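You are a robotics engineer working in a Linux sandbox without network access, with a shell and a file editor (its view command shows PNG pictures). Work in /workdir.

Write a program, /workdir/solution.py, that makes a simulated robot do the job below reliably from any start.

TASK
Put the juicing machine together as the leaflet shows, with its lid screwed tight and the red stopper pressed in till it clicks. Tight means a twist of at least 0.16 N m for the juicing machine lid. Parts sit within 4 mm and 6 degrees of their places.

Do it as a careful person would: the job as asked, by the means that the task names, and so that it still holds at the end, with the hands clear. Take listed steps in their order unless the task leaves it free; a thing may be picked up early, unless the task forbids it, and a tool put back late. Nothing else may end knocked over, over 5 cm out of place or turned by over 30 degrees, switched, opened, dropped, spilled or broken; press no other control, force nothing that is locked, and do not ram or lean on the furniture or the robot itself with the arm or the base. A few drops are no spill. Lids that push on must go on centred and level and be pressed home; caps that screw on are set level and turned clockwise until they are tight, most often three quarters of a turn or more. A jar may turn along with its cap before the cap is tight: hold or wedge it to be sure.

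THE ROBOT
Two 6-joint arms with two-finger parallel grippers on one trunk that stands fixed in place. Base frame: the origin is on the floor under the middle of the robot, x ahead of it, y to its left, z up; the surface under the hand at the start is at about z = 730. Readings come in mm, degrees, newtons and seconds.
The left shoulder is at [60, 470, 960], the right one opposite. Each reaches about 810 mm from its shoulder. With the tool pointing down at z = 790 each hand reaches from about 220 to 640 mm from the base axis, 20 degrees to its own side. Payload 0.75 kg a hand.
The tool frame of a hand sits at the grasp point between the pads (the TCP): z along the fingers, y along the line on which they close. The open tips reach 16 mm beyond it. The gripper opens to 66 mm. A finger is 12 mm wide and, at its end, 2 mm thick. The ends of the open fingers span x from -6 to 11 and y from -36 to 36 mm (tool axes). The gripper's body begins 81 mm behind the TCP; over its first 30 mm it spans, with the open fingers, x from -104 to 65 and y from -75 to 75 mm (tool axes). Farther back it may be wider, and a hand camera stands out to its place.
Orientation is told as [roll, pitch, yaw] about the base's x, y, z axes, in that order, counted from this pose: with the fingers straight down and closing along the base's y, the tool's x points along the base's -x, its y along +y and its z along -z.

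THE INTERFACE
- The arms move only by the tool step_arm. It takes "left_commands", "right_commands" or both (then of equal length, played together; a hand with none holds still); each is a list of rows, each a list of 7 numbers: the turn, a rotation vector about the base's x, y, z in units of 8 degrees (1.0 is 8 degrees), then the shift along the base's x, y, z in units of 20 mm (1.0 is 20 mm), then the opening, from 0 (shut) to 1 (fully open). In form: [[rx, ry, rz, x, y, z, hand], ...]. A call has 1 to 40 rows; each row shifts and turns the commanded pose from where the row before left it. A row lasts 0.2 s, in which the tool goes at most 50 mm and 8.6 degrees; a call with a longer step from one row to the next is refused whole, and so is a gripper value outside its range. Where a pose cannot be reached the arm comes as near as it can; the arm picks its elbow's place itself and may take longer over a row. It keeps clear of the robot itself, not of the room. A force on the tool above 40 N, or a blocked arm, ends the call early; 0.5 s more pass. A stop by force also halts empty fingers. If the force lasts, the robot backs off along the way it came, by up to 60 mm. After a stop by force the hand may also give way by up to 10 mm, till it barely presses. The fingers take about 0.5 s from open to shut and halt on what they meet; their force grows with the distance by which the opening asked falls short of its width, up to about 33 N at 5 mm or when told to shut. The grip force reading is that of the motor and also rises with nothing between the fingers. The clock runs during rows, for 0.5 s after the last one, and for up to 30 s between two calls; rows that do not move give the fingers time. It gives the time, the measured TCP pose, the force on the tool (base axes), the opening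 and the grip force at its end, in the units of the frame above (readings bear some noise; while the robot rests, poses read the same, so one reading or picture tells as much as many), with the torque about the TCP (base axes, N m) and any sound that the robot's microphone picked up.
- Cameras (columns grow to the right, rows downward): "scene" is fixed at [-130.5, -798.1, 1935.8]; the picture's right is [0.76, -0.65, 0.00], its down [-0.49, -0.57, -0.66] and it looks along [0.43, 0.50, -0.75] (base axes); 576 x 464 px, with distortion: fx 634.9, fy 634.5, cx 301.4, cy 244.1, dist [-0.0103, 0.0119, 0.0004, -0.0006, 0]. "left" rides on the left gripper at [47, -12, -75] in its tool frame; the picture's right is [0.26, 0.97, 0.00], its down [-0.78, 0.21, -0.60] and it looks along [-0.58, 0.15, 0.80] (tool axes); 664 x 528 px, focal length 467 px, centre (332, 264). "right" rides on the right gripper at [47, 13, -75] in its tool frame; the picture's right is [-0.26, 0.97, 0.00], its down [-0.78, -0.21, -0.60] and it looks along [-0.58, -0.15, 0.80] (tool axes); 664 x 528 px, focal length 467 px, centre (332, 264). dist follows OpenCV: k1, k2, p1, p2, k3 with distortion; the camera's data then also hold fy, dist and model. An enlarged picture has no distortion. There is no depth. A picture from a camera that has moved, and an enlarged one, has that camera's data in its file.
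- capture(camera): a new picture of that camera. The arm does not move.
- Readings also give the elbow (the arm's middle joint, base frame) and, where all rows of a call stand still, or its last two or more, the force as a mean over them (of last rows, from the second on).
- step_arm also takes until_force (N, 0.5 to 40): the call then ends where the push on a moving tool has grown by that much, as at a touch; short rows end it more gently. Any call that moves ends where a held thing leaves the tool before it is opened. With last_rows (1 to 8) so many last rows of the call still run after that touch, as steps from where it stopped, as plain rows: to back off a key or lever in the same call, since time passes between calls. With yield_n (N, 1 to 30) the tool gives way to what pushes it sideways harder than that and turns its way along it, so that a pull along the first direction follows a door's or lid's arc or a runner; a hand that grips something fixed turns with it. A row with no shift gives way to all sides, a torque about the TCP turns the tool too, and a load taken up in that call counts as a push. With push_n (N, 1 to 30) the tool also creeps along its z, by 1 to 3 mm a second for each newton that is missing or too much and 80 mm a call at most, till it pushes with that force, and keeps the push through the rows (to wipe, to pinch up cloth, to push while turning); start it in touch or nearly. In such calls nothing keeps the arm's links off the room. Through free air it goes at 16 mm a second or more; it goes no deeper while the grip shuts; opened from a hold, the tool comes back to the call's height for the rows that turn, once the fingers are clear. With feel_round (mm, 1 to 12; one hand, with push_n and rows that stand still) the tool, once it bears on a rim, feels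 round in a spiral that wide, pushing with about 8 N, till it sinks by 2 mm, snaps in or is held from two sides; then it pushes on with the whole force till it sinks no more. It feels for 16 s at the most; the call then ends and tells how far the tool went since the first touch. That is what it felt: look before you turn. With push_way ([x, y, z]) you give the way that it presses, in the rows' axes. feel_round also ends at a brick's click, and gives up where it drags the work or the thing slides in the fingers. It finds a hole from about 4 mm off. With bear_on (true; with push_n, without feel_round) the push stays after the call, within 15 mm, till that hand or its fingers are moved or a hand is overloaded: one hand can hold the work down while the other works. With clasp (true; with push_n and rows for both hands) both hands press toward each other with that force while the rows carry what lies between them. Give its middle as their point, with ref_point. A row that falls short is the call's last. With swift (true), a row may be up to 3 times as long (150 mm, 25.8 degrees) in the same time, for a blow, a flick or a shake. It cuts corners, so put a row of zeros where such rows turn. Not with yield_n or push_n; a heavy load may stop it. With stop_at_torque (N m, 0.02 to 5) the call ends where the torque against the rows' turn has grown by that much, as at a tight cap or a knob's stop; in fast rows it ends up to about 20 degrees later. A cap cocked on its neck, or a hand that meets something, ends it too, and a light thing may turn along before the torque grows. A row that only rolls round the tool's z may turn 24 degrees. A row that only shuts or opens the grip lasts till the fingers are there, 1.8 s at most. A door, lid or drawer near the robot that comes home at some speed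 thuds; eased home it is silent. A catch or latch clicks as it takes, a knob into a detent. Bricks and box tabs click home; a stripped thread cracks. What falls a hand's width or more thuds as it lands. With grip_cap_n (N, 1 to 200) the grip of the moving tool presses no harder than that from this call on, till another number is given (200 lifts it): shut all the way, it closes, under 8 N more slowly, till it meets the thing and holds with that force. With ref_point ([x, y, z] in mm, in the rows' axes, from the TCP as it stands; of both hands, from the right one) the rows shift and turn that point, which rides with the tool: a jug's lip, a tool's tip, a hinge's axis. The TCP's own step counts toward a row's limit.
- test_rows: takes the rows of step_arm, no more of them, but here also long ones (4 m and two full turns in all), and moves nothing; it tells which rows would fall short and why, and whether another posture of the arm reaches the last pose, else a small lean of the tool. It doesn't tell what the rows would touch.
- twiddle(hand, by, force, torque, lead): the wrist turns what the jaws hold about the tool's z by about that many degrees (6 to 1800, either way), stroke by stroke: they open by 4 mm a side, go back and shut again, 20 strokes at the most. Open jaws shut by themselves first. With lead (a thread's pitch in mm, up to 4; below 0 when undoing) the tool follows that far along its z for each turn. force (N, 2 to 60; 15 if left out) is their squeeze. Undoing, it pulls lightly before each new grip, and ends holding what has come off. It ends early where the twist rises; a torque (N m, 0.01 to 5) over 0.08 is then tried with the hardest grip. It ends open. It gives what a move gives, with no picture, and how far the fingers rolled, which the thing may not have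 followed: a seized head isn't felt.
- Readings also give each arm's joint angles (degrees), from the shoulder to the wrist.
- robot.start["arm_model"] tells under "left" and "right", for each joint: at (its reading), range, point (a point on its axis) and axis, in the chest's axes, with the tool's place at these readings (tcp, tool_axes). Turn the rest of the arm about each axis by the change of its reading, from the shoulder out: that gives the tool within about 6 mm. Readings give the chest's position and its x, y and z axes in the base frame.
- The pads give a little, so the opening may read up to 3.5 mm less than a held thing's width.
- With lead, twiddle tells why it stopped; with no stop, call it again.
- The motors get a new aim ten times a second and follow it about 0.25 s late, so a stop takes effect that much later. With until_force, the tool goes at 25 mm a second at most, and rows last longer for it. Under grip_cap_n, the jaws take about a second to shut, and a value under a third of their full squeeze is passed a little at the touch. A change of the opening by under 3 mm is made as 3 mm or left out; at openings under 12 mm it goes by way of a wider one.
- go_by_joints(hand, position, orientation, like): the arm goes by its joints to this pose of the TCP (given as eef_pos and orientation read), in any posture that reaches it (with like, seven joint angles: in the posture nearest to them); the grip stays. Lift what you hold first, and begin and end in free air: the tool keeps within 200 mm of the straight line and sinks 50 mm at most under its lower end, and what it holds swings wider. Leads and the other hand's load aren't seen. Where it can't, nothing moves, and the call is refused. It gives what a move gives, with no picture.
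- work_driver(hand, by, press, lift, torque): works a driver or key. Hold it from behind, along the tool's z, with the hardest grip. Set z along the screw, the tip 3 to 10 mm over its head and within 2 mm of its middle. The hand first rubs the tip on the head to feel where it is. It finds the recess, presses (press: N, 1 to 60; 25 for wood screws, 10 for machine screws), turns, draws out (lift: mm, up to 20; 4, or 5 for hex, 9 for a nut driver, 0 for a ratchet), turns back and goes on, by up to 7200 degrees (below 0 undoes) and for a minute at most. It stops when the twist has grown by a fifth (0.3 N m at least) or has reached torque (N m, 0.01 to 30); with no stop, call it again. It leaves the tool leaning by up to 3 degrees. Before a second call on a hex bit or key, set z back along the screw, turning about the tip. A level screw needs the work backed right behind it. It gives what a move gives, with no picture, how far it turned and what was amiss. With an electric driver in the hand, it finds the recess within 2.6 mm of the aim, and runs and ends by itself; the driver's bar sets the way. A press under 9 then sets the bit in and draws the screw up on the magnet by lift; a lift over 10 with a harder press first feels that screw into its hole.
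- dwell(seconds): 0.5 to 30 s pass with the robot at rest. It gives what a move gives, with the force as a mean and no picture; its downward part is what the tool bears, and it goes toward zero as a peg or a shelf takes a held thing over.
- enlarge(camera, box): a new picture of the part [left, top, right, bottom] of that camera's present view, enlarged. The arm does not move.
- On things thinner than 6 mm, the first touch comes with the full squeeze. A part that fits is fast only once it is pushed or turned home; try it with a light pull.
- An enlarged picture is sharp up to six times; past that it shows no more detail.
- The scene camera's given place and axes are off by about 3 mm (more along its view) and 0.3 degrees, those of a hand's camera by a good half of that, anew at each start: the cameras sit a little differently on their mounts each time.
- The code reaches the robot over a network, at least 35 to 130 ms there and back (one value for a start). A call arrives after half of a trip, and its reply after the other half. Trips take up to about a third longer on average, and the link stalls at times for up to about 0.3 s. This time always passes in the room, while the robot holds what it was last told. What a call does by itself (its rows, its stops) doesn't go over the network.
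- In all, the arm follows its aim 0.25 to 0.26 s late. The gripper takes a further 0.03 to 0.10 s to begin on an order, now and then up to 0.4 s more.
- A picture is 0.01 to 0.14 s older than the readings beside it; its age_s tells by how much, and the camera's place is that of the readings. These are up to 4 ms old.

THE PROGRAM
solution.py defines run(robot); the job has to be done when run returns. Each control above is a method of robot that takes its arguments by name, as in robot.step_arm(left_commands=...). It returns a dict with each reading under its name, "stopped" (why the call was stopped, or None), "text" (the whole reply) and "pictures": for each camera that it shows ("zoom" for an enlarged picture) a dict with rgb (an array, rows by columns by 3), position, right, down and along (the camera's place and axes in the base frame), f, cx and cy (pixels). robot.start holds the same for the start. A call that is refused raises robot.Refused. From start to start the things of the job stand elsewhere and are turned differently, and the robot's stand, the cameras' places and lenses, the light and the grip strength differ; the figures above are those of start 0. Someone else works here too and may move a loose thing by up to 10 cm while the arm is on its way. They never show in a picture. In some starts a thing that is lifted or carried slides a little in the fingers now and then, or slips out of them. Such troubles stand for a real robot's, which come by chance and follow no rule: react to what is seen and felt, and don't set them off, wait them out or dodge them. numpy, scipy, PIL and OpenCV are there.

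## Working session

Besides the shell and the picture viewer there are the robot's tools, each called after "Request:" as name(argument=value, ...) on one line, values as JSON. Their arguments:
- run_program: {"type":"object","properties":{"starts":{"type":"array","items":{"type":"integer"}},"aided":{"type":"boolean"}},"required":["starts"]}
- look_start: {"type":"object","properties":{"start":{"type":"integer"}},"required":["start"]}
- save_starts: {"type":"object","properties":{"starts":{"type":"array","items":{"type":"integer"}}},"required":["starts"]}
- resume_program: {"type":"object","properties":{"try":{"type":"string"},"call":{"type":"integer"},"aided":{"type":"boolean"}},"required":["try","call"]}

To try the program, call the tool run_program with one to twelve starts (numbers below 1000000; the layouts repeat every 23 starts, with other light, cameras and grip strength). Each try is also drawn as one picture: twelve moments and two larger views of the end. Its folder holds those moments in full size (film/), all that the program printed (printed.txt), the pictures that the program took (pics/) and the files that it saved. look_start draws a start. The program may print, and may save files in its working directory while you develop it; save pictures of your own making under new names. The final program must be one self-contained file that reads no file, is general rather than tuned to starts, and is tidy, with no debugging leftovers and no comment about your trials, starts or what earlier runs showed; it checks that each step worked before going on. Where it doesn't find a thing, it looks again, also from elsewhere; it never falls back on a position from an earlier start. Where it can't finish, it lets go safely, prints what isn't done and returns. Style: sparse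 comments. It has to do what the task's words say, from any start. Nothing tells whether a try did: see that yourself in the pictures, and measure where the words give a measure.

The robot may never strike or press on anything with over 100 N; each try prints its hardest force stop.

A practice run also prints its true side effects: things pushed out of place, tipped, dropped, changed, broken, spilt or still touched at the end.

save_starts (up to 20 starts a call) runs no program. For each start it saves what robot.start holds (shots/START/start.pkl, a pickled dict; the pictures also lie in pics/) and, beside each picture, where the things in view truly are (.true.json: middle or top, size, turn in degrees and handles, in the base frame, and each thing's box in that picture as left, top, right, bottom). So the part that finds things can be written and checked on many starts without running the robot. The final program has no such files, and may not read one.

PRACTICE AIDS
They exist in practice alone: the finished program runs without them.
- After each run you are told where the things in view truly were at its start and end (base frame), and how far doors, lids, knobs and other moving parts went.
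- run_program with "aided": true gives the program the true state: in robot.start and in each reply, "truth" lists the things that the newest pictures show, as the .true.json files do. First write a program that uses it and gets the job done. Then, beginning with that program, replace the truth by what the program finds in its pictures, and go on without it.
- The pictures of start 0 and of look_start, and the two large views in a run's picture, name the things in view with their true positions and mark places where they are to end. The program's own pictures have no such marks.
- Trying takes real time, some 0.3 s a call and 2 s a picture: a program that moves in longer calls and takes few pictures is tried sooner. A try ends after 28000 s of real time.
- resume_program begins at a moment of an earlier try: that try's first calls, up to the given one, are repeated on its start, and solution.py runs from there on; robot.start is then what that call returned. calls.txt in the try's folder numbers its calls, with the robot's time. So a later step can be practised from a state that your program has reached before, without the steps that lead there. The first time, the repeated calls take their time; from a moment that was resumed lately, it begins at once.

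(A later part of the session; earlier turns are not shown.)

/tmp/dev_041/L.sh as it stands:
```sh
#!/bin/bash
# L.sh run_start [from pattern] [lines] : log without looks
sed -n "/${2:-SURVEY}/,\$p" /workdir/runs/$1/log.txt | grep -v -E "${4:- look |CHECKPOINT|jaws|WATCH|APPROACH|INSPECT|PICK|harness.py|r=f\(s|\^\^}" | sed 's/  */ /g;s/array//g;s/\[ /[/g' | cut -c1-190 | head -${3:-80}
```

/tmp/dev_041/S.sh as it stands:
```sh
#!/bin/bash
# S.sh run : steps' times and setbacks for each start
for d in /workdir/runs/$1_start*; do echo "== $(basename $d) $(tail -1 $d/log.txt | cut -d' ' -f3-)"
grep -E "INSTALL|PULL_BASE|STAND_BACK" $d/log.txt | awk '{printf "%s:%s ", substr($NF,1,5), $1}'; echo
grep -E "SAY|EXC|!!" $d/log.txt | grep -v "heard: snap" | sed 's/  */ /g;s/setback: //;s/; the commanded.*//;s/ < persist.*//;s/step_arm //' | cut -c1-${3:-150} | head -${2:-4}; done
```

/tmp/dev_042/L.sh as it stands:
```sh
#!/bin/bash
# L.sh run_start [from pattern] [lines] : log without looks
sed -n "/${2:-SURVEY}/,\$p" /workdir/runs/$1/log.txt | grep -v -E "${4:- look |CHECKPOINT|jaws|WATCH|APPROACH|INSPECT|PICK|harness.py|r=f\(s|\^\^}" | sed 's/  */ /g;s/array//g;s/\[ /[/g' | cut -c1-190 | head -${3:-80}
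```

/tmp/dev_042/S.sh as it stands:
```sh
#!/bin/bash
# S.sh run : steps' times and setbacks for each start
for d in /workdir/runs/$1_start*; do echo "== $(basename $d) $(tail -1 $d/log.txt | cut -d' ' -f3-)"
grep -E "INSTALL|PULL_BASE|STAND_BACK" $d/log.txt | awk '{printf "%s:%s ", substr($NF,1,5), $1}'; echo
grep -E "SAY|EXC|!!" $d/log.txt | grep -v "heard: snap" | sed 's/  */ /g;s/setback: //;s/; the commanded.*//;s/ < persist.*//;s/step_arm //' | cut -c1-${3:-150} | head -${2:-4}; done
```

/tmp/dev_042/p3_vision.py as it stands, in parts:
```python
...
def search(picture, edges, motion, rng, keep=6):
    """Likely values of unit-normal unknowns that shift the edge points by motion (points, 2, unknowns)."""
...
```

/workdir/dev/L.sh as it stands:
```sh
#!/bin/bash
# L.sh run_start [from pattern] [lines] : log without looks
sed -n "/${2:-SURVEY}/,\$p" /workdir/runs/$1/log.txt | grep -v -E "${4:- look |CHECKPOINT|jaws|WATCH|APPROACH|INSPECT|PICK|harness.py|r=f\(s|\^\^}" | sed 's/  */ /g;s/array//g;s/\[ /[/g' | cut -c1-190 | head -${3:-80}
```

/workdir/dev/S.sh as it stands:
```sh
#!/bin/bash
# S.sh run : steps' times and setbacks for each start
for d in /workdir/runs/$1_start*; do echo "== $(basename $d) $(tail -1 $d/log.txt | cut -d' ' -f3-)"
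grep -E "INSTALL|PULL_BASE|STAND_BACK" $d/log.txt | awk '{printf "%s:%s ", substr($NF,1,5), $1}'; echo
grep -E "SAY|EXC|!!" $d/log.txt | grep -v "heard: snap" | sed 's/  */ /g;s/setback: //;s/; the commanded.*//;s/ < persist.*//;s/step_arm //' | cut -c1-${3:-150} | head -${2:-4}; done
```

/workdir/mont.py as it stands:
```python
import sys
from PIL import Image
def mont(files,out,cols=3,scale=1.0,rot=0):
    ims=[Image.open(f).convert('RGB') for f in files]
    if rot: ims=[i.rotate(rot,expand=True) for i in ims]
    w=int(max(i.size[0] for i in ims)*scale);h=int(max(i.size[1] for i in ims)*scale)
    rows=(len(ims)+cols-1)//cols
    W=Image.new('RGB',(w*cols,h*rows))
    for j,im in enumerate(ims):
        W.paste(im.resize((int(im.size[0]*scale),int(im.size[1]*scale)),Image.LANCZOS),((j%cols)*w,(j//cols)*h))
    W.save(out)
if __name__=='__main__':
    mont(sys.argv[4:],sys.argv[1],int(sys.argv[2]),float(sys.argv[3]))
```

Request:
run_program(starts=[1,4,7,17,0,5,10,11,12,14], aided=true)

```text
start 1: the program ran to its end; ended at 986 s after 834 calls; force stops 0; side effects: none; picture: runs/042_start1/film.png
truly, at the start (base frame, mm): juicing machine base middle [575.0, 52.0, 823.0], turned -84.0 degrees; pulp cup middle [532.0, -383.0, 782.0], turned -91.0 degrees; juice beaker middle [534.0, -183.0, 782.0], turned -91.0 degrees; froth sieve middle [448.0, -282.0, 750.0], turned -91.0 degrees; juicing bowl middle [614.0, 450.0, 777.0], turned -87.0 degrees; shaft seal middle [267.0, -129.0, 740.0], turned 99.0 degrees; wiper cage middle [659.0, -209.0, 766.0], turned -91.0 degrees; strainer basket middle [652.0, -373.0, 772.0], turned -3.0 degrees; juicing auger middle [526.0, 290.0, 775.0], turned -87.0 degrees; feed hopper middle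 [651.0, 296.0, 757.0], turned -87.0 degrees; food pusher middle [422.0, 304.0, 780.0], turned -87.0 degrees; juicing machine lid middle [448.0, 449.0, 775.0], turned -87.0 degrees; spout stopper middle [371.0, -379.0, 744.0], turned 179.0 degrees; juicing machine fittings tray middle [558.0, -283.0, 734.0], turned -91.0 degrees; juicing machine parts tray middle [543.0, 381.0, 734.0], turned -87.0 degrees
truly, at the end (base frame, mm): juicing machine base middle [326.0, 40.0, 823.0], turned -93.0 degrees; pulp cup middle [266.0, 114.0, 789.0], turned 90.0 degrees; juice beaker middle [259.0, -29.0, 788.0], turned -119.0 degrees; froth sieve middle [259.0, -28.0, 825.0], turned 86.0 degrees; juicing bowl middle [346.0, 40.0, 912.0], turned -95.0 degrees; feed hopper middle [366.0, 38.0, 1031.0], turned -150.0 degrees; food pusher middle [365.0, 38.0, 1022.0], turned -14.0 degrees; juicing machine lid middle [365.0, 38.0, 985.0], turned 167.0 degrees; spout stopper middle [269.0, -16.0, 898.0], turned -99.0 degrees; juicing machine fittings tray middle [558.0, -283.0, 734.0], turned -91.0 degrees; juicing machine parts tray middle [544.0, 381.0, 734.0], turned -87.0 degrees

start 4: the program ran to its end; ended at 1033 s after 876 calls; force stops 0; side effects: none; picture: runs/042_start4/film.png
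truly, at the start (base frame, mm): juicing machine base middle [500.0, 47.0, 823.0], turned -85.0 degrees; pulp cup middle [523.0, -427.0, 782.0], turned -90.0 degrees; juice beaker middle [522.0, -227.0, 782.0], turned -90.0 degrees; froth sieve middle [437.0, -327.0, 750.0], turned -90.0 degrees; juicing bowl middle [613.0, 438.0, 777.0], turned -89.0 degrees; shaft seal middle [260.0, -98.0, 740.0], turned -55.0 degrees; wiper cage middle [647.0, -251.0, 766.0], turned -90.0 degrees; strainer basket middle [647.0, -401.0, 772.0], turned -90.0 degrees; juicing auger middle [520.0, 280.0, 775.0], turned -89.0 degrees; feed hopper middle [645.0, 283.0, 757.0], turned -89.0 degrees; food pusher middle [391.0, 307.0, 780.0], turned -123.0 degrees; juicing machine lid middle [446.0, 441.0, 775.0], turned -89.0 degrees; spout stopper middle [512.0, -313.0, 746.0], turned -86.0 degrees; juicing machine fittings tray middle [547.0, -327.0, 734.0], turned -90.0 degrees
truly, at the end (base frame, mm): juicing machine base middle [336.0, -42.0, 823.0], turned -78.0 degrees; pulp cup middle [257.0, 14.0, 789.0], turned -8.0 degrees; juice beaker middle [288.0, -125.0, 788.0], turned -71.0 degrees; froth sieve middle [288.0, -124.0, 825.0], turned -152.0 degrees; juicing bowl middle [356.0, -36.0, 912.0], turned -80.0 degrees; feed hopper middle [374.0, -33.0, 1031.0], turned -139.0 degrees; food pusher middle [374.0, -33.0, 1022.0], turned 83.0 degrees; juicing machine lid middle [375.0, -33.0, 985.0], turned 26.0 degrees; spout stopper middle [297.0, -111.0, 898.0], turned 175.0 degrees; juicing machine fittings tray middle [547.0, -327.0, 734.0], turned -90.0 degrees; juicing machine parts tray middle [540.0, 371.0, 734.0], turned -89.0 degrees

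start 7: the program ran to its end; ended at 885 s after 798 calls; force stops 0; side effects: none; picture: runs/042_start7/film.png
truly, at the start (base frame, mm): juicing machine base middle [507.0, 45.0, 823.0], turned -88.0 degrees; pulp cup middle [518.0, -380.0, 782.0], turned -94.0 degrees; juice beaker middle [531.0, -181.0, 782.0], turned -94.0 degrees; froth sieve middle [300.0, -164.0, 745.0], turned -30.0 degrees; juicing bowl middle [614.0, 420.0, 777.0], turned -94.0 degrees; shaft seal middle [448.0, -180.0, 744.0], turned 92.0 degrees; wiper cage middle [654.0, -214.0, 766.0], turned -94.0 degrees; strainer basket middle [645.0, -363.0, 772.0], turned -94.0 degrees; juicing auger middle [507.0, 272.0, 775.0], turned -94.0 degrees; feed hopper middle [632.0, 263.0, 757.0], turned -94.0 degrees; food pusher middle [414.0, 312.0, 780.0], turned -11.0 degrees; juicing machine lid middle [449.0, 439.0, 775.0], turned -94.0 degrees; spout stopper middle [423.0, -415.0, 746.0], turned 22.0 degrees; juicing machine fittings tray middle [550.0, -282.0, 734.0], turned -94.0 degrees; juicing machine parts tray middle [535.0, 360.0, 734.0], turned -94.0 degrees
truly, at the end (base frame, mm): juicing machine base middle [329.0, 45.0, 823.0], turned -95.0 degrees; pulp cup middle [271.0, 123.0, 789.0], turned 129.0 degrees; juice beaker middle [259.0, -21.0, 788.0], turned -113.0 degrees; froth sieve middle [260.0, -20.0, 825.0], turned -108.0 degrees; juicing bowl middle [349.0, 44.0, 912.0], turned -97.0 degrees; feed hopper middle [368.0, 42.0, 1031.0], turned -160.0 degrees; food pusher middle [369.0, 42.0, 1022.0], turned 60.0 degrees; juicing machine lid middle [368.0, 41.0, 985.0], turned 167.0 degrees; spout stopper middle [270.0, -9.0, 898.0],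 turned 170.0 degrees; juicing machine parts tray middle [535.0, 360.0, 734.0], turned -94.0 degrees; juicing machine fittings tray middle [550.0, -282.0, 734.0], turned -94.0 degrees

start 17: the program ran to its end; ended at 884 s after 774 calls; force stops 0; side effects: none; picture: runs/042_start17/film.png
truly, at the start (base frame, mm): juicing machine base middle [494.0, -60.0, 823.0], turned -93.0 degrees; pulp cup middle [453.0, -485.0, 782.0], turned -110.0 degrees; juice beaker middle [470.0, -265.0, 782.0], turned -90.0 degrees; froth sieve middle [385.0, -365.0, 750.0], turned -90.0 degrees; juicing bowl middle [569.0, 330.0, 777.0], turned -90.0 degrees; shaft seal middle [370.0, -255.0, 744.0], turned -90.0 degrees; wiper cage middle [595.0, -290.0, 766.0], turned -90.0 degrees; strainer basket middle [595.0, -440.0, 772.0], turned -90.0 degrees; juicing auger middle [473.0, 175.0, 775.0], turned -90.0 degrees; feed hopper middle [598.0, 175.0, 757.0], turned -90.0 degrees; food pusher middle [346.0, 198.0, 780.0], turned 91.0 degrees; juicing machine lid middle [403.0, 338.0, 775.0], turned -90.0 degrees; spout stopper middle [313.0, -252.0, 744.0], turned 176.0 degrees; juicing machine fittings tray middle [495.0, -365.0, 734.0], turned -90.0 degrees; juicing machine parts tray middle [495.0, 265.0, 734.0], turned -90.0 degrees
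truly, at the end (base frame, mm): juicing machine base middle [329.0, -36.0, 823.0], turned -101.0 degrees; pulp cup middle [280.0, 48.0, 789.0], turned -60.0 degrees; juice beaker middle [252.0, -92.0, 788.0], turned 154.0 degrees; froth sieve middle [253.0, -91.0, 825.0], turned 112.0 degrees; juicing bowl middle [350.0, -38.0, 912.0], turned -103.0 degrees; feed hopper middle [368.0, -43.0, 1031.0], turned -131.0 degrees; food pusher middle [368.0, -44.0, 1022.0], turned 25.0 degrees; juicing machine lid middle [368.0, -43.0, 985.0], turned -103.0 degrees; spout stopper middle [266.0, -84.0, 898.0], turned -99.0 degrees; juicing machine fittings tray middle [495.0, -365.0, 734.0], turned -90.0 degrees; juicing machine parts tray middle [495.0, 265.0, 734.0], turned -90.0 degrees

start 0: the program ran to its end; ended at 500 s after 449 calls; force stops 0; side effects: none; picture: runs/042_start0/film.png
truly, at the start (base frame, mm): juicing machine base middle [484.0, -5.0, 823.0], turned -84.0 degrees; pulp cup middle [399.0, -449.0, 782.0], turned 63.0 degrees; juice beaker middle [476.0, -228.0, 782.0], turned -90.0 degrees; froth sieve middle [392.0, -329.0, 750.0], turned -90.0 degrees; juicing bowl middle [564.0, 390.0, 777.0], turned -87.0 degrees; shaft seal middle [484.0, -332.0, 744.0], turned -49.0 degrees; wiper cage middle [601.0, -253.0, 766.0], turned -90.0 degrees; strainer basket middle [602.0, -403.0, 772.0], turned -90.0 degrees; juicing auger middle [477.0, 229.0, 775.0], turned -87.0 degrees; feed hopper middle [602.0, 236.0, 757.0], turned -87.0 degrees; food pusher middle [359.0, 240.0, 780.0], turned 98.0 degrees; juicing machine lid middle [398.0, 388.0, 775.0], turned -87.0 degrees; spout stopper middle [255.0, -331.0, 741.0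], turned -58.0 degrees; juicing machine fittings tray middle [502.0, -328.0, 734.0], turned -90.0 degrees
truly, at the end (base frame, mm): juicing machine base middle [323.0, -39.0, 823.0], turned -92.0 degrees; pulp cup middle [261.0, 34.0, 789.0], turned 145.0 degrees; juice beaker middle [257.0, -109.0, 788.0], turned -102.0 degrees; froth sieve middle [257.0, -109.0, 825.0], turned -108.0 degrees; juicing bowl middle [344.0, -39.0, 912.0], turned -90.0 degrees; shaft seal middle [363.0, -40.0, 880.0], turned 43.0 degrees; wiper cage middle [361.0, -41.0, 906.0], turned -86.0 degrees; strainer basket middle [619.0, -398.0, 783.0], turned -67.0 degrees; juicing auger middle [477.0, 229.0, 775.0], turned -87.0 degrees; feed hopper middle [602.0, 236.0, 757.0], turned -87.0 degrees; food pusher middle [359.0, 240.0, 780.0], turned 98.0 degrees; juicing machine lid middle [398.0, 388.0, 775.0], turned -87.0 degrees; spout stopper middle [255.0, -331.0, 741.0], turned -58.0 degrees; juicing machine fittings tray middle [502.0, -328.0, 734.0], turned -90.0 degrees; juicing machine parts tray middle [494.0, 320.0, 734.0], turned -87.0 degrees
Failure gave up after 6 attempts

start 5: the program ran to its end; ended at 1045 s after 887 calls; force stops 0; side effects: none; picture: runs/042_start5/film.png
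truly, at the start (base frame, mm): juicing machine base middle [503.0, 58.0, 823.0], turned -90.0 degrees; pulp cup middle [520.0, -365.0, 782.0], turned -90.0 degrees; juice beaker middle [520.0, -165.0, 782.0], turned -90.0 degrees; froth sieve middle [401.0, -317.0, 750.0], turned -71.0 degrees; juicing bowl middle [618.0, 463.0, 777.0], turned -96.0 degrees; shaft seal middle [544.0, -287.0, 744.0], turned -76.0 degrees; wiper cage middle [645.0, -190.0, 766.0], turned -90.0 degrees; strainer basket middle [645.0, -340.0, 772.0], turned -90.0 degrees; juicing auger middle [506.0, 318.0, 775.0], turned -96.0 degrees; feed hopper middle [631.0, 305.0, 757.0], turned -96.0 degrees; food pusher middle [406.0, 349.0, 780.0], turned -96.0 degrees; juicing machine lid middle [454.0, 488.0, 775.0], turned -96.0 degrees; spout stopper middle [302.0, -183.0, 741.0], turned 169.0 degrees; juicing machine fittings tray middle [545.0, -265.0, 734.0], turned -90.0 degrees; juicing machine parts tray middle [538.0, 405.0, 734.0], turned -96.0 degrees
truly, at the end (base frame, mm): juicing machine base middle [336.0, 43.0, 823.0], turned -94.0 degrees; pulp cup middle [276.0, 120.0, 789.0], turned 78.0 degrees; juice beaker middle [266.0, -24.0, 788.0], turned 152.0 degrees; froth sieve middle [267.0, -22.0, 825.0], turned 40.0 degrees; juicing bowl middle [357.0, 43.0, 912.0], turned -96.0 degrees; feed hopper middle [375.0, 41.0, 1031.0], turned -158.0 degrees; food pusher middle [375.0, 41.0, 1022.0], turned -68.0 degrees; juicing machine lid middle [375.0, 40.0, 985.0], turned -72.0 degrees; spout stopper middle [279.0, -13.0, 898.0], turned -67.0 degrees; juicing machine fittings tray middle [545.0, -265.0, 734.0], turned -90.0 degrees; juicing machine parts tray middle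 [538.0, 405.0, 734.0], turned -96.0 degrees

start 10: the program ran to its end; ended at 890 s after 840 calls; force stops 0; side effects: none; picture: runs/042_start10/film.png
truly, at the start (base frame, mm): juicing machine base middle [474.0, -50.0, 823.0], turned -83.0 degrees; pulp cup middle [489.0, -471.0, 782.0], turned -92.0 degrees; juice beaker middle [494.0, -271.0, 782.0], turned -92.0 degrees; froth sieve middle [407.0, -369.0, 750.0], turned -92.0 degrees; juicing bowl middle [569.0, 330.0, 777.0], turned -90.0 degrees; shaft seal middle [286.0, -245.0, 740.0], turned 23.0 degrees; wiper cage middle [619.0, -299.0, 766.0], turned -92.0 degrees; strainer basket middle [615.0, -449.0, 772.0], turned -92.0 degrees; juicing auger middle [476.0, 195.0, 775.0], turned -166.0 degrees; feed hopper middle [598.0, 175.0, 757.0], turned -90.0 degrees; food pusher middle [351.0, 179.0, 780.0], turned -78.0 degrees; juicing machine lid middle [403.0, 338.0, 775.0], turned -90.0 degrees; spout stopper middle [276.0, -322.0, 741.0], turned 6.0 degrees; juicing machine fittings tray middle [517.0, -372.0, 734.0], turned -92.0 degrees; juicing machine parts tray middle [495.0, 265.0, 734.0], turned -90.0 degrees
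truly, at the end (base frame, mm): juicing machine base middle [325.0, -41.0, 823.0], turned -85.0 degrees; pulp cup middle [254.0, 25.0, 789.0], turned 92.0 degrees; juice beaker middle [266.0, -117.0, 788.0], turned 37.0 degrees; froth sieve middle [267.0, -116.0, 825.0], turned -124.0 degrees; juicing bowl middle [346.0, -39.0, 912.0], turned -88.0 degrees; feed hopper middle [364.0, -39.0, 1031.0], turned -118.0 degrees; food pusher middle [364.0, -39.0, 1022.0], turned -45.0 degrees; juicing machine lid middle [365.0, -39.0, 985.0], turned -164.0 degrees; spout stopper middle [276.0, -104.0, 898.0], turned -104.0 degrees; juicing machine parts tray middle [495.0, 265.0, 734.0], turned -90.0 degrees; juicing machine fittings tray middle [517.0, -372.0, 734.0], turned -92.0 degrees

start 11: the program ran to its end; ended at 645 s after 580 calls; force stops 0; side effects: none; picture: runs/042_start11/film.png
truly, at the start (base frame, mm): juicing machine base middle [508.0, 33.0, 823.0], turned -90.0 degrees; pulp cup middle [435.0, -379.0, 782.0], turned -100.0 degrees; juice beaker middle [520.0, -165.0, 782.0], turned -90.0 degrees; froth sieve middle [435.0, -265.0, 750.0], turned -90.0 degrees; juicing bowl middle [619.0, 430.0, 777.0], turned -90.0 degrees; shaft seal middle [420.0, -155.0, 744.0], turned -90.0 degrees; wiper cage middle [645.0, -190.0, 766.0], turned -90.0 degrees; strainer basket middle [647.0, -380.0, 772.0], turned -28.0 degrees; juicing auger middle [523.0, 275.0, 775.0], turned -90.0 degrees; feed hopper middle [648.0, 275.0, 757.0], turned -90.0 degrees; food pusher middle [257.0, 220.0, 775.0], turned -54.0 degrees; juicing machine lid middle [453.0, 438.0, 775.0], turned -90.0 degrees; spout stopper middle [260.0, -190.0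, 741.0], turned -121.0 degrees; juicing machine fittings tray middle [545.0, -265.0, 734.0], turned -90.0 degrees
truly, at the end (base frame, mm): juicing machine base middle [341.0, 48.0, 823.0], turned -92.0 degrees; pulp cup middle [278.0, 122.0, 789.0], turned -150.0 degrees; juice beaker middle [274.0, -21.0, 788.0], turned 127.0 degrees; froth sieve middle [275.0, -20.0, 825.0], turned -85.0 degrees; juicing bowl middle [361.0, 47.0, 912.0], turned -92.0 degrees; shaft seal middle [380.0, 46.0, 883.0], turned -13.0 degrees; strainer basket middle [381.0, 47.0, 912.0], turned -30.0 degrees; juicing auger middle [523.0, 275.0, 775.0], turned -90.0 degrees; feed hopper middle [648.0, 275.0, 757.0], turned -90.0 degrees; food pusher middle [257.0, 220.0, 775.0], turned -54.0 degrees; juicing machine lid middle [453.0, 438.0, 775.0], turned -90.0 degrees; spout stopper middle [260.0, -190.0, 741.0], turned -121.0 degrees; juicing machine parts tray middle [545.0, 365.0, 734.0], turned -90.0 degrees
Failure gave up after 6 attempts

start 12: the program ran to its end; ended at 916 s after 852 calls; force stops 0; side effects: none; picture: runs/042_start12/film.png
truly, at the start (base frame, mm): juicing machine base middle [523.0, 51.0, 823.0], turned -88.0 degrees; pulp cup middle [543.0, -376.0, 782.0], turned -87.0 degrees; juice beaker middle [531.0, -176.0, 782.0], turned -87.0 degrees; froth sieve middle [452.0, -281.0, 750.0], turned -87.0 degrees; juicing bowl middle [614.0, 450.0, 777.0], turned -93.0 degrees; shaft seal middle [271.0, -120.0, 740.0], turned -14.0 degrees; wiper cage middle [657.0, -194.0, 766.0], turned -87.0 degrees; strainer basket middle [666.0, -344.0, 772.0], turned -87.0 degrees; juicing auger middle [510.0, 299.0, 775.0],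 turned -93.0 degrees; feed hopper middle [635.0, 293.0, 757.0], turned -93.0 degrees; food pusher middle [408.0, 324.0, 780.0], turned -93.0 degrees; juicing machine lid middle [448.0, 465.0, 775.0], turned -93.0 degrees; spout stopper middle [413.0, -193.0, 746.0], turned 136.0 degrees; juicing machine fittings tray middle [562.0, -275.0, 734.0], turned -87.0 degrees; juicing machine parts tray middle [537.0, 388.0, 734.0], turned -93.0 degrees
truly, at the end (base frame, mm): juicing machine base middle [334.0, 38.0, 823.0], turned -94.0 degrees; pulp cup middle [274.0, 113.0, 789.0], turned -117.0 degrees; juice beaker middle [267.0, -30.0, 788.0], turned -110.0 degrees; froth sieve middle [268.0, -29.0, 825.0], turned -130.0 degrees; juicing bowl middle [355.0, 37.0, 912.0], turned -96.0 degrees; feed hopper middle [373.0, 35.0, 1031.0], turned -153.0 degrees; food pusher middle [373.0, 35.0, 1022.0], turned 13.0 degrees; juicing machine lid middle [374.0, 35.0, 985.0], turned 36.0 degrees; spout stopper middle [277.0, -17.0, 898.0], turned -170.0 degrees; juicing machine parts tray middle [537.0, 388.0, 734.0], turned -93.0 degrees; juicing machine fittings tray middle [562.0, -274.0, 734.0], turned -87.0 degrees

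start 14: the program ran to its end; ended at 880 s after 788 calls; force stops 1, the hardest at 42 N; side effects: none; picture: runs/042_start14/film.png
truly, at the start (base frame, mm): juicing machine base middle [522.0, 4.0, 823.0], turned -94.0 degrees; pulp cup middle [419.0, -436.0, 782.0], turned 9.0 degrees; juice beaker middle [470.0, -215.0, 782.0], turned -90.0 degrees; froth sieve middle [385.0, -315.0, 750.0], turned -90.0 degrees; juicing bowl middle [569.0, 380.0, 777.0], turned -90.0 degrees; shaft seal middle [266.0, -210.0, 740.0], turned -93.0 degrees; wiper cage middle [595.0, -240.0, 766.0], turned -90.0 degrees; strainer basket middle [552.0, -430.0, 772.0], turned -90.0 degrees; juicing auger middle [473.0, 225.0, 775.0], turned -90.0 degrees; feed hopper middle [598.0, 225.0, 757.0], turned -90.0 degrees; food pusher middle [378.0, 263.0, 780.0], turned 124.0 degrees; juicing machine lid middle [403.0, 388.0, 775.0], turned -90.0 degrees; spout stopper middle [340.0, -393.0, 746.0], turned -50.0 degrees; juicing machine fittings tray middle [495.0, -315.0, 734.0], turned -90.0 degrees; juicing machine parts tray middle [495.0, 315.0, 734.0], turned -90.0 degrees
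truly, at the end (base frame, mm): juicing machine base middle [315.0, -23.0, 823.0], turned -86.0 degrees; pulp cup middle [246.0, 44.0, 789.0], turned -134.0 degrees; juice beaker middle [257.0, -98.0, 788.0], turned -173.0 degrees; froth sieve middle [258.0, -98.0, 825.0], turned 168.0 degrees; juicing bowl middle [336.0, -21.0, 912.0], turned -89.0 degrees; feed hopper middle [355.0, -21.0, 1031.0], turned 144.0 degrees; food pusher middle [355.0, -21.0, 1022.0], turned 59.0 degrees; juicing machine lid middle [355.0, -21.0, 985.0], turned 46.0 degrees; spout stopper middle [266.0, -85.0, 898.0], turned -98.0 degrees; juicing machine parts tray middle [495.0, 315.0, 734.0], turned -90.0 degrees; juicing machine fittings tray middle [495.0, -315.0, 734.0], turned -90.0 degrees
```

```bash
cd /workdir; dev/S.sh 042 5 170
```

```text
== 042_start0 #449 cpu 68 mem 325
cup:28 right:28 beake:123 sieve:167 bowl:209 seal:262 cage:366 cage:384 cage:409 strai:456 strai:485 strai:493 strai:496 strai:496 strai:496 
 384 #346 SAY the cage is not where it was approach:264 < pick:271 < bring:584 < install:638 < next_part:697
 405 #365 !! stopped in row 6 (right hand): the held thing left the tool
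 405 #365 SAY the right arm was stopped in row 6 (right hand): the held thing left the tool
 481 #436 !! stopped in row 5 (right hand): the held thing left the tool
 481 #436 SAY the right arm was stopped in row 5 (right hand): the held thing left the tool
== 042_start1 #834 cpu 94 mem 323
cup:28 cup:85 left:123 beake:240 sieve:289 bowl:341 seal:396 cage:500 strai:554 auger:604 lid:668 hoppe:793 pushe:843 stopp:902 STAND:978 
 85 #48 SAY the seal is not where it was approach:260 < pick:271 < move:524 < make_room:516 < place_base:507 < install:634 < next_part:697
 780 #647 !! stopped in row 32 (left hand): the torque grew by the amount asked
== 042_start10 #840 cpu 97 mem 350
cup:27 right:27 beake:145 sieve:200 bowl:246 seal:312 cage:423 strai:481 auger:528 lid:591 hoppe:688 pushe:733 stopp:798 STAND:878 
 677 #637 !! stopped in row 10 (right hand): the torque grew by the amount asked
== 042_start11 #580 cpu 73 mem 346
cup:27 left:109 beake:212 sieve:265 bowl:310 seal:364 cage:488 strai:543 strai:590 strai:617 strai:623 strai:629 strai:635 
 590 #532 SAY the strainer is not seated install:643 < next_part:697
 612 #543 SAY the fingers missed the strainer pick:274 < move:524 < bring:576 < install:638 < next_part:697
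 623 #554 SAY the strainer is not where it was approach:264 < pick:271 < move:524 < bring:576 < install:638 < next_part:697
 629 #562 SAY the strainer is not where it was approach:264 < pick:271 < move:524 < bring:576 < install:638 < next_part:697
 635 #570 SAY the strainer is not where it was approach:264 < pick:271 < move:524 < bring:576 < install:638 < next_part:697
== 042_start12 #852 cpu 93 mem 337
cup:27 left:104 beake:202 sieve:249 bowl:299 seal:362 cage:460 strai:515 auger:563 lid:623 hoppe:733 pushe:779 stopp:839 STAND:907 
 718 #665 !! stopped in row 6 (left hand): the torque grew by the amount asked
== 042_start14 #788 cpu 94 mem 346
cup:27 right:27 beake:134 sieve:175 sieve:188 bowl:238 seal:292 cage:401 strai:447 auger:498 lid:561 hoppe:660 pushe:721 stopp:789 STAND:867 
 188 #162 SAY the sieve is not where it was approach:260 < pick:271 < bring:584 < install:638 < next_part:697
 379 #340 !! stopped in row 3 (right hand): the force on the tool passed its limit at 42 N (the readings are from after the stop)
 647 #579 !! stopped in row 7 (right hand): the torque grew by the amount asked
== 042_start17 #774 cpu 91 mem 343
cup:29 right:29 beake:126 sieve:180 bowl:235 seal:288 cage:399 strai:444 auger:497 lid:554 hoppe:669 pushe:718 stopp:786 STAND:874 
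 655 #568 !! stopped in row 6 (right hand): the torque grew by the amount asked
== 042_start4 cpu 103 mem 349
cup:29 right:74 cup:132 right:132 cup:217 beake:271 sieve:320 bowl:372 seal:424 cage:546 strai:601 auger:650 lid:716 hoppe:840 pushe:885 stopp:948 STAND:1024 
 128 #91 SAY the base is not where it was confirm:126 < bring:583 < install:638 < next_part:697
 217 #165 SAY the cup is not seated install:643 < next_part:697
 820 #695 !! stopped in row 6 (right hand): the torque grew by the amount asked
== 042_start5 cpu 94 mem 336
cup:28 left:132 beake:242 sieve:293 bowl:357 seal:430 cage:534 strai:597 strai:651 strai:678 auger:678 lid:733 hoppe:840 pushe:887 stopp:950 STAND:1036 
 651 #560 SAY the strainer is not seated install:643 < next_part:697
 673 #573 SAY the fingers missed the strainer pick:274 < move:524 < bring:576 < install:638 < next_part:697
 825 #695 !! stopped in row 6 (left hand): the torque grew by the amount asked
== 042_start7 #798 cpu 92 mem 334
cup:27 left:114 beake:206 sieve:253 bowl:295 seal:347 cage:452 strai:505 auger:548 lid:611 hoppe:705 pushe:747 stopp:804 STAND:877 
 694 #619 !! stopped in row 10 (left hand): the torque grew by the amount asked
```

```bash
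cd /workdir; dev/L.sh 042_start11 "INSTALL seal" 105 " look |CHECKPOINT|jaws|WATCH|APPROACH|INSPECT|PICK|reach|refind" | cut -c1-165 | awk 'NR<52 || NR>66'
```

```text
 364 #305 INSTALL seal
 370 #308 choose seal cost 8.7 z at pick [-0. 0. -1.] put [-0. -0. -1.] [377. 47. 897.]
 378 #313 free seal 0.80 in base [-86.2 297.6] z 1.0 | true in base [-86.9 296.5] z [0. 19.] tilt 0 yaw 110
 382 #318 free seal 0.77 in base [-86.2 297.6] z 1.0 | true in base [-86.9 296.5] z [0. 19.] tilt 0 yaw 110
 389 #324 held seal 0.60 in base [-85.3 295.9] z 28.9 F [-1.2 -0.3 -2.5] | true in base [-85.8 295.5] z [28. 47.] tilt 0 yaw 110
 389 #324 LOWER left
 394 #328 held seal 0.62 in base [-11.8 9.7] z 239.8 off 15.4 z 99.8 tilt 2.1 F [-3.9 4.7 -2.9] | true in base [-9.8 10. ] z [239. 259.] tilt 2 yaw 79
 402 #336 held seal 0.55 in base [-0.6 -0.7] z 193.7 off 0.6 z 53.7 tilt 0.5 F [1.3 -2.3 -1.3] | true in base [1.5 -0.6] z [193. 213.] tilt 1 yaw 78
 407 #341 nudge left z 217.0 [0.7 0.1 -0.5] [-0. 0.4 -0.4] [4.4 -4.1 1. ]
 408 #342 nudge left z 210.6 [2.2 1.2 2.9] [0.4 0. -0.3] [2.4 -3.6 -1.5]
 409 #343 nudge left z 208.1 [1.5 0.1 -0.4] [0.4 0. -0.4] [4. -4.8 0.4]
 410 #344 nudge left z 204.6 [1.5 -0.4 0.1] [0.4 0. -0.3] [4.1 -6. 0.7]
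 411 #345 nudge left z 202.1 [0.9 -0.6 -0.5] [0.5 0.1 -0.3] [4.1 -4.2 -0.4]
 412 #346 nudge left z 204.8 [-0. -1. -6.2] [0.4 0.3 -0. ] [-1.1 2.4 -1.1]
 414 #350 held seal 0.75 in base [-2.4 0.7] z 185.1 off 2.1 z 45.1 tilt 1.2 F [3.4 -5.5 0.3] | true in base [-0.5 0.3] z [184. 204.] tilt 1 yaw 78
 416 #355 held seal 0.76 in base [-1.1 -0.3] z 192.3 off 0.8 z 52.3 tilt 0.8 F [-3.2 4.4 -0.6] | true in base [0.5 -0.7] z [192. 211.] tilt 0 yaw 78
 422 #360 nudge left z 210.8 [-0.1 -0.3 -1.4] [-0.2 -0.2 -0. ] [1.8 -1.1 1.5]
 423 #361 nudge left z 206.2 [1.1 0.4 0.1] [0. -0.5 -0.1] [2.6 -2.1 1.8]
 424 #362 nudge left z 205.3 [0.9 0.7 -2.1] [-0.1 -0.1 0.1] [2.2 -1.5 0.2]
 424 #363 nudge left z 203.0 [-0.2 0.1 -2.7] [-0.2 0.4 0.2] [0.8 -1.4 0.4]
 425 #364 nudge left z 198.0 [0.9 1. -0.8] [0.2 0.2 0.1] [2.8 -1.9 1.3]
 426 #365 nudge left z 196.1 [1. 1.4 -1.9] [0.3 0.2 0.1] [1. -1.4 1.5]
 427 #366 nudge left z 194.0 [0.8 1.4 -2.8] [0.4 0.2 0.2] [1.1 -2.2 1.6]
 428 #367 nudge left z 187.5 [0.5 -0.6 0.7] [-0. 0.5 0.2] [1.1 -1.6 0.5]
 430 #371 held seal 0.70 in base [-2.6 0.9] z 160.5 off 2.5 z 20.5 tilt 1.3 F [1.1 -0.5 -1.3] | true in base [-0.5 0.3] z [160. 180.] tilt 1 yaw 78
 434 #378 held seal 0.71 in base [-1.6 -0.5] z 163.7 off 1.5 z 23.7 tilt 0.3 F [-1.8 2.1 -0.7] | true in base [0.5 -0.7] z [163. 183.] tilt 1 yaw 78
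 439 #383 nudge left z 182.2 [-0.2 2. -2.3] [0.2 0.2 -0. ] [2.5 -2. -0.3]
 440 #384 nudge left z 182.2 [-1.3 2.1 -5.2] [0.2 0.5 0.1] [0.1 -2.7 1.4]
 442 #388 held seal 0.72 in base [0.6 -2.6] z 157.0 off 2.7 z 17.0 tilt 0.5 F [2.5 -2.7 0.3] | true in base [2.6 -2.6] z [157. 176.] tilt 0 yaw 78
 442 #388 RELEASE left
 445 #390 LOCATE seal
 445 #393 free seal 0.68 in base [0.8 -1.9] z 154.4 off 1.6 z 14.4 tilt 3.1 | true in base [2.6 -1.6] z [152. 175.] tilt 5 yaw 78
 445 #393 PRESS seal
 445 #397 free seal 0.74 in base [0.8 -1.8] z 154.5 off 1.5 z 14.5 tilt 3.6 | true in base [2.6 -1.6] z [152. 175.] tilt 5 yaw 78
 454 #403 strain -3.0 z 191.9 [1.1 -1.5] [-3. 2.8 0.8]
 455 #404 strain -4.5 z 189.1 [0.9 -1.3] [-3.3 5.1 2.4]
 456 #405 strain -6.0 z 188.9 [0.7 -1.2] [-3.8 4. 10.5]
 457 #406 strain -7.5 z 188.3 [0.8 -1.3] [-1.9 2.9 15.7]
 458 #407 strain -9.0 z 188.1 [0.8 -1.3] [-2.6 3.1 16.5]
 460 #408 strain -10.5 z 182.5 [1.1 -0.9] [-2.1 1.6 12.6]
 461 #409 strain -12.0 z 181.3 [1.3 -1.2] [-2.6 2.7 23.8]
 462 #410 strain -13.5 z 180.9 [1.3 -1.3] [-5.6 7.6 22.3]
 463 #411 strain -15.0 z 180.4 [1. -1.1] [-3.8 4.1 29.6]
 464 #412 strain -16.5 z 180.0 [1. -1.2] [-4. 7.2 27.7]
 465 #413 strain -18.0 z 174.3 [0.6 -2.7] [-3.5 3.7 27.5]
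 469 #415 LOCATE seal
 469 #418 free seal 0.70 in base [0.4 -0.4] z 140.4 off 0.5 z 0.4 tilt 0.5 | true in base [2.5 -0.6] z [140. 159.] tilt 0 yaw 78
 469 #418 PRESS seal
 469 #422 free seal 0.73 in base [0.4 -0.4] z 140.4 off 0.6 z 0.4 tilt 0.1 | true in base [2.5 -0.6] z [140. 159.] tilt 0 yaw 78
 478 #429 strain -3.0 z 183.2 [-0.1 -0.2] [0.9 0.8 0.7]
 479 #430 strain -4.5 z 177.4 [0.4 -2.5] [-2. 1.8 1. ]
 527 #469 held cage 0.67 in base [0.5 -0.4] z 229.9 off 0.4 z 84.5 tilt 1.0 F [-2.8 -3.9 -1.4] | true in base [2.5 -0.6] z [228. 294.] tilt 1 yaw 45
 528 #470 nudge right z 296.2 [-1.9 2.5 -1.7] [-0.3 0.6 0.3] [5.3 6.6 1.8]
 529 #471 nudge right z 292.1 [-1.5 2.3 -0.6] [-0.2 0.5 0.6] [2.3 2.1 1.7]
 530 #472 nudge right z 292.0 [-1.1 1.8 -3.4] [-0.4 0.3 0.4] [-1.3 0.6 0.6]
 531 #473 nudge right z 282.9 [-0.8 1.4 2.6] [-0.3 0.2 0.4] [1.4 3. 0.9]
 532 #474 nudge right z 277.7 [-0.6 0.9 2.5] [-0.2 0.4 0.3] [1. 2.2 2.1]
 533 #475 nudge right z 271.2 [-0.3 1.5 4. ] [-0. 0.2 0.3] [2.6 3.1 1.1]
 534 #476 nudge right z 264.0 [-0.1 1.5 4.4] [-0.1 0.2 0.4] [2.8 3.6 1.2]
 535 #477 nudge right z 254.6 [0.1 2.1 6.7] [0.1 0.1 0.4] [3. 3.5 0.9]
 536 #478 nudge right z 246.7 [0.2 1.8 4.9] [-0.1 0.2 0.4] [2.5 3.3 0.7]
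 537 #479 nudge right z 245.2 [-0.2 1.1 -1.3] [-0.2 0.3 0.3] [2.2 3.4 1.4]
 538 #480 nudge right z 236.3 [0.5 2.2 4.6] [-0.2 0.3 0.4] [2.6 1.9 0.4]
 539 #484 held cage 0.72 in base [0.6 -3.1] z 167.5 off 2.7 z 22.1 tilt 0.1 F [3.9 5.9 0.9] | true in base [2.7 -3.6] z [167. 230.] tilt 0 yaw 45
 539 #484 RELEASE right
 543 #486 LOCATE cage
 543 #489 free cage 0.68 in base [-0.1 -2.7] z 144.7 off 2.3 z -0.7 tilt 0.7 | true in base [1.6 -2.6] z [145. 207.] tilt 0 yaw 44
 543 #489 TRUTH cage: true in base [1.6 -2.6] z [145. 207.] tilt 0 yaw 44;
 543 #489 INSTALL strainer
 549 #492 choose strainer cost 14.2 z at pick [0.25 0.41 -0.88] put [0.25 0.4 -0.88] [321. 43. 952.]
 555 #497 free strainer 0.68 in base [278.4 -418.6] z 5.7 | true in base [283.3 -417.1] z [5. 79.] tilt 0 yaw 64
 559 #501 free strainer 0.70 in base [278.5 -418.7] z 5.7 | true in base [283.3 -417.1] z [5. 79.] tilt 0 yaw 64
 564 #506 held strainer 0.66 in base [274.2 -419.7] z 26.2 F [3.7 0.7 -3.1] | true in base [278.2 -416.2] z [16. 111.] tilt 8 yaw 65
 564 #506 LOWER right
 571 #510 held strainer 0.63 in base [-14.6 -5.1] z 249.2 off 15.8 z 104.0 tilt 2.6 F [1. 1.3 0.5] | true in base [-12.3 -5.1] z [245. 327.] tilt 3 yaw 65
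 577 #516 held strainer 0.58 in base [-1. -2.1] z 175.5 off 1.3 z 30.3 tilt 0.4 F [0.1 0.2 0.5] | true in base [1.6 -1.6] z [175. 251.] tilt 1 yaw 64
 583 #521 nudge right z 246.0 [0.7 -0.3 0.1] [-0.3 0.1 -0.1] [-1.3 -4.7 -2.3]
 584 #522 nudge right z 244.3 [0.4 -1.9 -1.2] [-0.9 0.6 -0.4] [-0.2 2.1 0.1]
 585 #523 nudge right z 241.5 [0.4 -1.3 -1.5] [-0.8 0.6 -0.5] [0. 0.1 0.3]
 586 #527 held strainer 0.62 in base [-0.4 4. ] z 169.3 off 5.4 z 24.0 tilt 1.2 F [-0.4 -0.4 -1.3] | true in base [1.4 4.4] z [168. 246.] tilt 1 yaw 64
 586 #527 RELEASE right
 590 #529 LOCATE strainer
 590 #532 free strainer 0.53 in base [0.1 4.1] z 149.3 off 8.9 z 4.0 tilt 6.5 | true in base [2.4 4.4] z [141. 231.] tilt 6 yaw 65
 590 #532 SAY setback: the strainer is not seated install:643 < next_part:697 < persist:691
 590 #532 INSTALL strainer
 590 #532 choose strainer cost 31.0 z at pick [0.26 0.5 -0.82] put [0.25 0.41 -0.88] [321. 43. 952.]
 590 #532 MOVE strainer right
 590 #532 choose strainer cost 15.8 z at pick [0.35 0.42 -0.83]
 600 #536 free strainer 0.56 in base [0.1 4.1] z 149.3 off 8.9 z 4.0 tilt 6.5 | true in base [2.4 4.4] z [141. 231.] tilt 6 yaw 65
 604 #540 free strainer 0.50 in base [0.1 4.1] z 149.3 off 8.9 z 4.0 tilt 6.5 | true in base [2.4 4.4] z [141. 231.] tilt 6 yaw 65
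```

```bash
cd /workdir; cat > dev/R.py <<'EOF'
"""R.py part runs... : the state at each release of a part and after it"""
import sys,glob,re
part=sys.argv[1]
for run in sys.argv[2:]:
  for d in sorted(glob.glob('/workdir/runs/%s_start*'%run)):
    L=open(d+'/log.txt').read().split('\n'); held=None; out=[]; want=False; n=0; sl=''
    for l in L:
        l=re.sub(' +',' ',l)
        if 'choose '+part in l and 'put' in l: sl=re.search(r'put \[(.*?)\]',l).group(1).split()[2]
        if 'held '+part in l and ' off ' in l: held=l; n+=1
        if 'RELEASE' in l and held: out.append('n%d rel '%n+re.search(r'off (.*?) F',held).group(1).replace('tilt','t')); held=None; want=True; n=0
        if 'free '+part in l and want and ' off ' in l: out.append('> '+re.search(r'off (.*?) \|',l).group(1).replace('tilt','t')+' T'+re.search(r'base (\[[^\]]*\]) z (\[[^\]]*\]) tilt (\d+)',l.split('|')[1]+' base [] z [] tilt 0').expand(r'\1\2\3').replace('[ ','[')); want=False
    print(d.split('/')[-1].replace('_start','/'),sl,' '.join(out))
EOF
python3 dev/R.py cage 041 042 > /tmp/c.txt; python3 dev/R.py strainer 041 042 > /tmp/s.txt; cut -c1-100 /tmp/c.txt; cut -c1-100 /tmp/s.txt
```

```text
041/1  
041/13 -1. n3 rel 3.3 z 31.0 t 0.8 > 0.6 z -0.4 t 0.4 T[0.5 1. ][145. 207.]0
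041/16 -0.91 n3 rel 3.5 z 23.0 t 0.7 > 1.2 z -0.2 t 0.4 T[-0.5 0.6][145. 207.]0
041/2 -0.91 n5 rel 1.8 z 29.4 t 0.7 > 0.6 z -0.4 t 0.4 T[1.5 1. ][145. 207.]0
041/3 -1. n3 rel 1.5 z 25.4 t 0.5 > 1.3 z -0.1 t 0.4 T[-0.2 0.2][145. 207.]0
041/4 -1. n3 rel 3.0 z 24.6 t 0.4 > 2.4 z -0.1 t 0.6 T[3.5 -2.7][145. 207.]0
041/6 -1. n3 rel 2.5 z 26.6 t 0.3 > 0.8 z -0.2 t 0.4 T[0.8 -1.7][145. 207.]0
041/7 -0.91 n3 rel 2.7 z 25.8 t 0.6 > 1.4 z 0.4 t 0.1 T[1.7 -0.6][145. 207.]0
041/8 -1. n3 rel 3.2 z 26.5 t 0.1 > 2.2 z -0.2 t 0.2 T[2.1 -2.2][145. 207.]0
041/9 -1. n3 rel 3.0 z 21.6 t 0.5 > 2.3 z -0.1 t 0.5 T[2.4 -2.8][145. 207.]0
042/0 -1. n3 rel 2.2 z 24.8 t 0.3 > 1.4 z -0.8 t 0.6 T[0.5 -0.7][145. 207.]0
042/1 -0.91 n3 rel 3.4 z 24.5 t 0.7 > 2.0 z -0.6 t 0.6 T[-0.4 -1.1][145. 207.]0
042/10 -1. n3 rel 3.7 z 28.2 t 0.9 > 2.3 z -0.2 t 0.3 T[1.4 -2.4][145. 207.]0
042/11 -0.91 n3 rel 2.7 z 22.1 t 0.1 > 2.3 z -0.7 t 0.7 T[1.6 -2.6][145. 207.]0
042/12 -0.91 n3 rel 2.0 z 28.7 t 1.3 > 1.3 z -0.4 t 0.8 T[0.6 -1. ][145. 207.]0
042/14 -1. n3 rel 2.7 z 20.0 t 1.1 > 1.8 z -0.3 t 1.1 T[1.5 -1.7][145. 207.]0
042/17 -1. n3 rel 2.5 z 19.3 t 1.4 > 0.9 z -0.0 t 0.4 T[1.3 -0.6][145. 207.]0
042/4 -1. n3 rel 2.5 z 22.2 t 0.7 > 1.0 z -0.8 t 0.8 T[0.8 2.1][145. 207.]0
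042/5 -0.91 n3 rel 1.1 z 30.0 t 0.2 > 1.4 z -0.9 t 0.4 T[1.6 -0.3][145. 207.]0
042/7 -0.91 n3 rel 2.0 z 21.9 t 0.8 > 1.5 z -0.2 t 0.2 T[1.8 -2.3][145. 207.]0
041/1  
041/13 -0.88 n3 rel 3.8 z 17.6 t 0.7 > 2.0 z 0.9 t 1.7 T[0.6 -0. ][145. 219.]0
041/16 -0.88 n3 rel 1.2 z 20.2 t 0.6 > 1.5 z 0.9 t 2.2 T[1.5 1.7][145. 219.]0
041/2 -0.88 n3 rel 1.4 z 22.4 t 0.8 > 2.6 z 1.5 t 2.4 T[1.5 1. ][145. 219.]0
041/3 -0.88 n3 rel 0.7 z 20.9 t 0.7 > 0.8 z -0.2 t 0.8 T[0.8 0.3][145. 219.]0
041/4 -0.88 n3 rel 1.9 z 19.6 t 0.4 > 1.0 z 0.6 t 2.4 T[1.5 -0.7][145. 219.]0
041/6 -0.88 n3 rel 1.7 z 18.9 t 0.8 > 1.9 z 0.9 t 1.1 T[0.7 -0.7][145. 219.]0
041/7 -0.88 n3 rel 1.6 z 21.5 t 0.5 > 2.0 z 0.9 t 2.3 T[2.6 0.5][145. 219.]0
041/8 -0.88 n3 rel 0.4 z 22.3 t 1.2 > 1.9 z 1.3 t 1.4 T[1.8 -0.2][145. 219.]0
041/9 -0.87 n3 rel 1.9 z 20.3 t 0.9 > 0.3 z 0.7 t 2.2 T[3.1 -0.7][145. 219.]0
042/0 -0.55 
042/1 -0.88 n3 rel 4.3 z 16.8 t 0.3 > 0.6 z 0.6 t 2.5 T[2.6 -0.9][145. 219.]0
042/10 -0.88 n3 rel 3.2 z 20.7 t 0.5 > 1.6 z 1.0 t 2.4 T[3.5 -1.6][145. 219.]0
042/11 -0.88 n3 rel 5.4 z 24.0 t 1.2 > 8.9 z 4.0 t 6.5 T[2.4 4.4][141. 231.]6
042/12 -0.88 n3 rel 3.4 z 19.8 t 0.6 > 1.3 z -0.2 t 0.3 T[1.6 -1. ][145. 219.]0
042/14 -0.88 n3 rel 2.2 z 21.7 t 0.5 > 1.2 z 0.4 t 0.8 T[0.6 0.3][145. 219.]0
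042/17 -0.88 n3 rel 3.7 z 25.9 t 0.9 > 0.9 z 0.5 t 2.3 T[1.3 -0.6][145. 219.]0
042/4 -0.88 n3 rel 1.8 z 20.3 t 1.0 > 0.9 z 0.0 t 1.3 T[1.3 -0.1][145. 219.]0
042/5 -0.88 n3 rel 5.5 z 17.7 t 2.6 > 3.6 z 1.6 t 2.5 T[1.5 0.7][145. 219.]0
042/7 -0.88 n3 rel 0.8 z 22.4 t 0.3 > 0.7 z 0.3 t 0.3 T[0.6 -0.3][145. 219.]0
```

```bash
cd /workdir; dev/L.sh 042_start0 "INSTALL strainer" 32 " look |CHECKPOINT|jaws|WATCH|APPROACH|PICK|reach" | cut -c1-165; python3 mont.py /tmp/a.png 2 0.8 $(ls runs/042_start0/o04{3,4}*.jpg | tail -4)
```

```text
 456 #417 INSTALL strainer
 456 #417 INSPECT right strainer
 463 #420 refind strainer True [606.4 -405.8 734.2] tilt 0 | true [602.0, -403.0, 772.0] 0
 463 #420 choose strainer cost 14.1 z at pick [0.01 0.48 -0.88] put [0.25 0.41 -0.88] [313. -47. 953.]
 469 #425 free strainer 0.73 in base [249.2 -355.3] z 4.5 | true in base [254. -354.] z [5. 79.] tilt 0 yaw 2
 472 #429 free strainer 0.78 in base [249.4 -355.2] z 4.5 | true in base [254. -354.] z [5. 79.] tilt 0 yaw 2
 479 #435 held strainer 0.45 in base [251.2 -355.7] z 35.8 F [2.4 -1.2 -3.5] | true in base [248.1 -356.2] z [13. 114.] tilt 11 yaw 1
 479 #435 LOWER right
 481 #436 !! step_arm stopped in row 5 (right hand): the held thing left the tool; the commanded pose is now the measured one []
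 481 #436 SAY setback: the right arm was stopped in row 5 (right hand): the held thing left the tool; the commanded pose is now the measured one check:229 < travel:2
 482 #437 DROPPED right
 482 #437 RELEASE right
 485 #439 INSTALL strainer
 485 #439 INSPECT right strainer
 490 #442 refind strainer False [599.4 -349.7 735. ] tilt 0 | true [619.0, -398.0, 783.0] 74
 493 #444 refind strainer True [590.2 -416.2 769.9] tilt 75 | true [619.0, -398.0, 783.0] 74
 493 #444 choose strainer cost inf z at pick [-0.75 -0.16 0.65] put [-0.82 0.16 -0.55] [377. -98. 949.]
 493 #444 MOVE strainer right
 493 #444 choose strainer cost inf z at pick [-0.75 -0.16 0.65]
 493 #444 SAY setback: no way to hold the strainer move:522 < bring:576 < install:638 < next_part:697 < persist:691
 493 #444 INSTALL strainer
 493 #444 INSPECT right strainer
 496 #446 refind strainer True [591.7 -416.5 769.9] tilt 75 | true [619.0, -398.0, 783.0] 74
 496 #446 choose strainer cost inf z at pick [-0.75 -0.16 0.65] put [-0.82 0.17 -0.55] [377. -98. 949.]
 496 #446 MOVE strainer right
 496 #446 choose strainer cost inf z at pick [-0.75 -0.16 0.65]
 496 #446 SAY setback: no way to hold the strainer move:522 < bring:576 < install:638 < next_part:697 < persist:691
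 496 #446 INSTALL strainer
 496 #446 INSPECT right strainer
 496 #447 refind strainer True [591.7 -416.7 770.1] tilt 75 | true [619.0, -398.0, 783.0] 74
 496 #447 choose strainer cost inf z at pick [-0.75 -0.16 0.65] put [-0.82 0.17 -0.55] [377. -98. 949.]
 496 #447 MOVE strainer right
```

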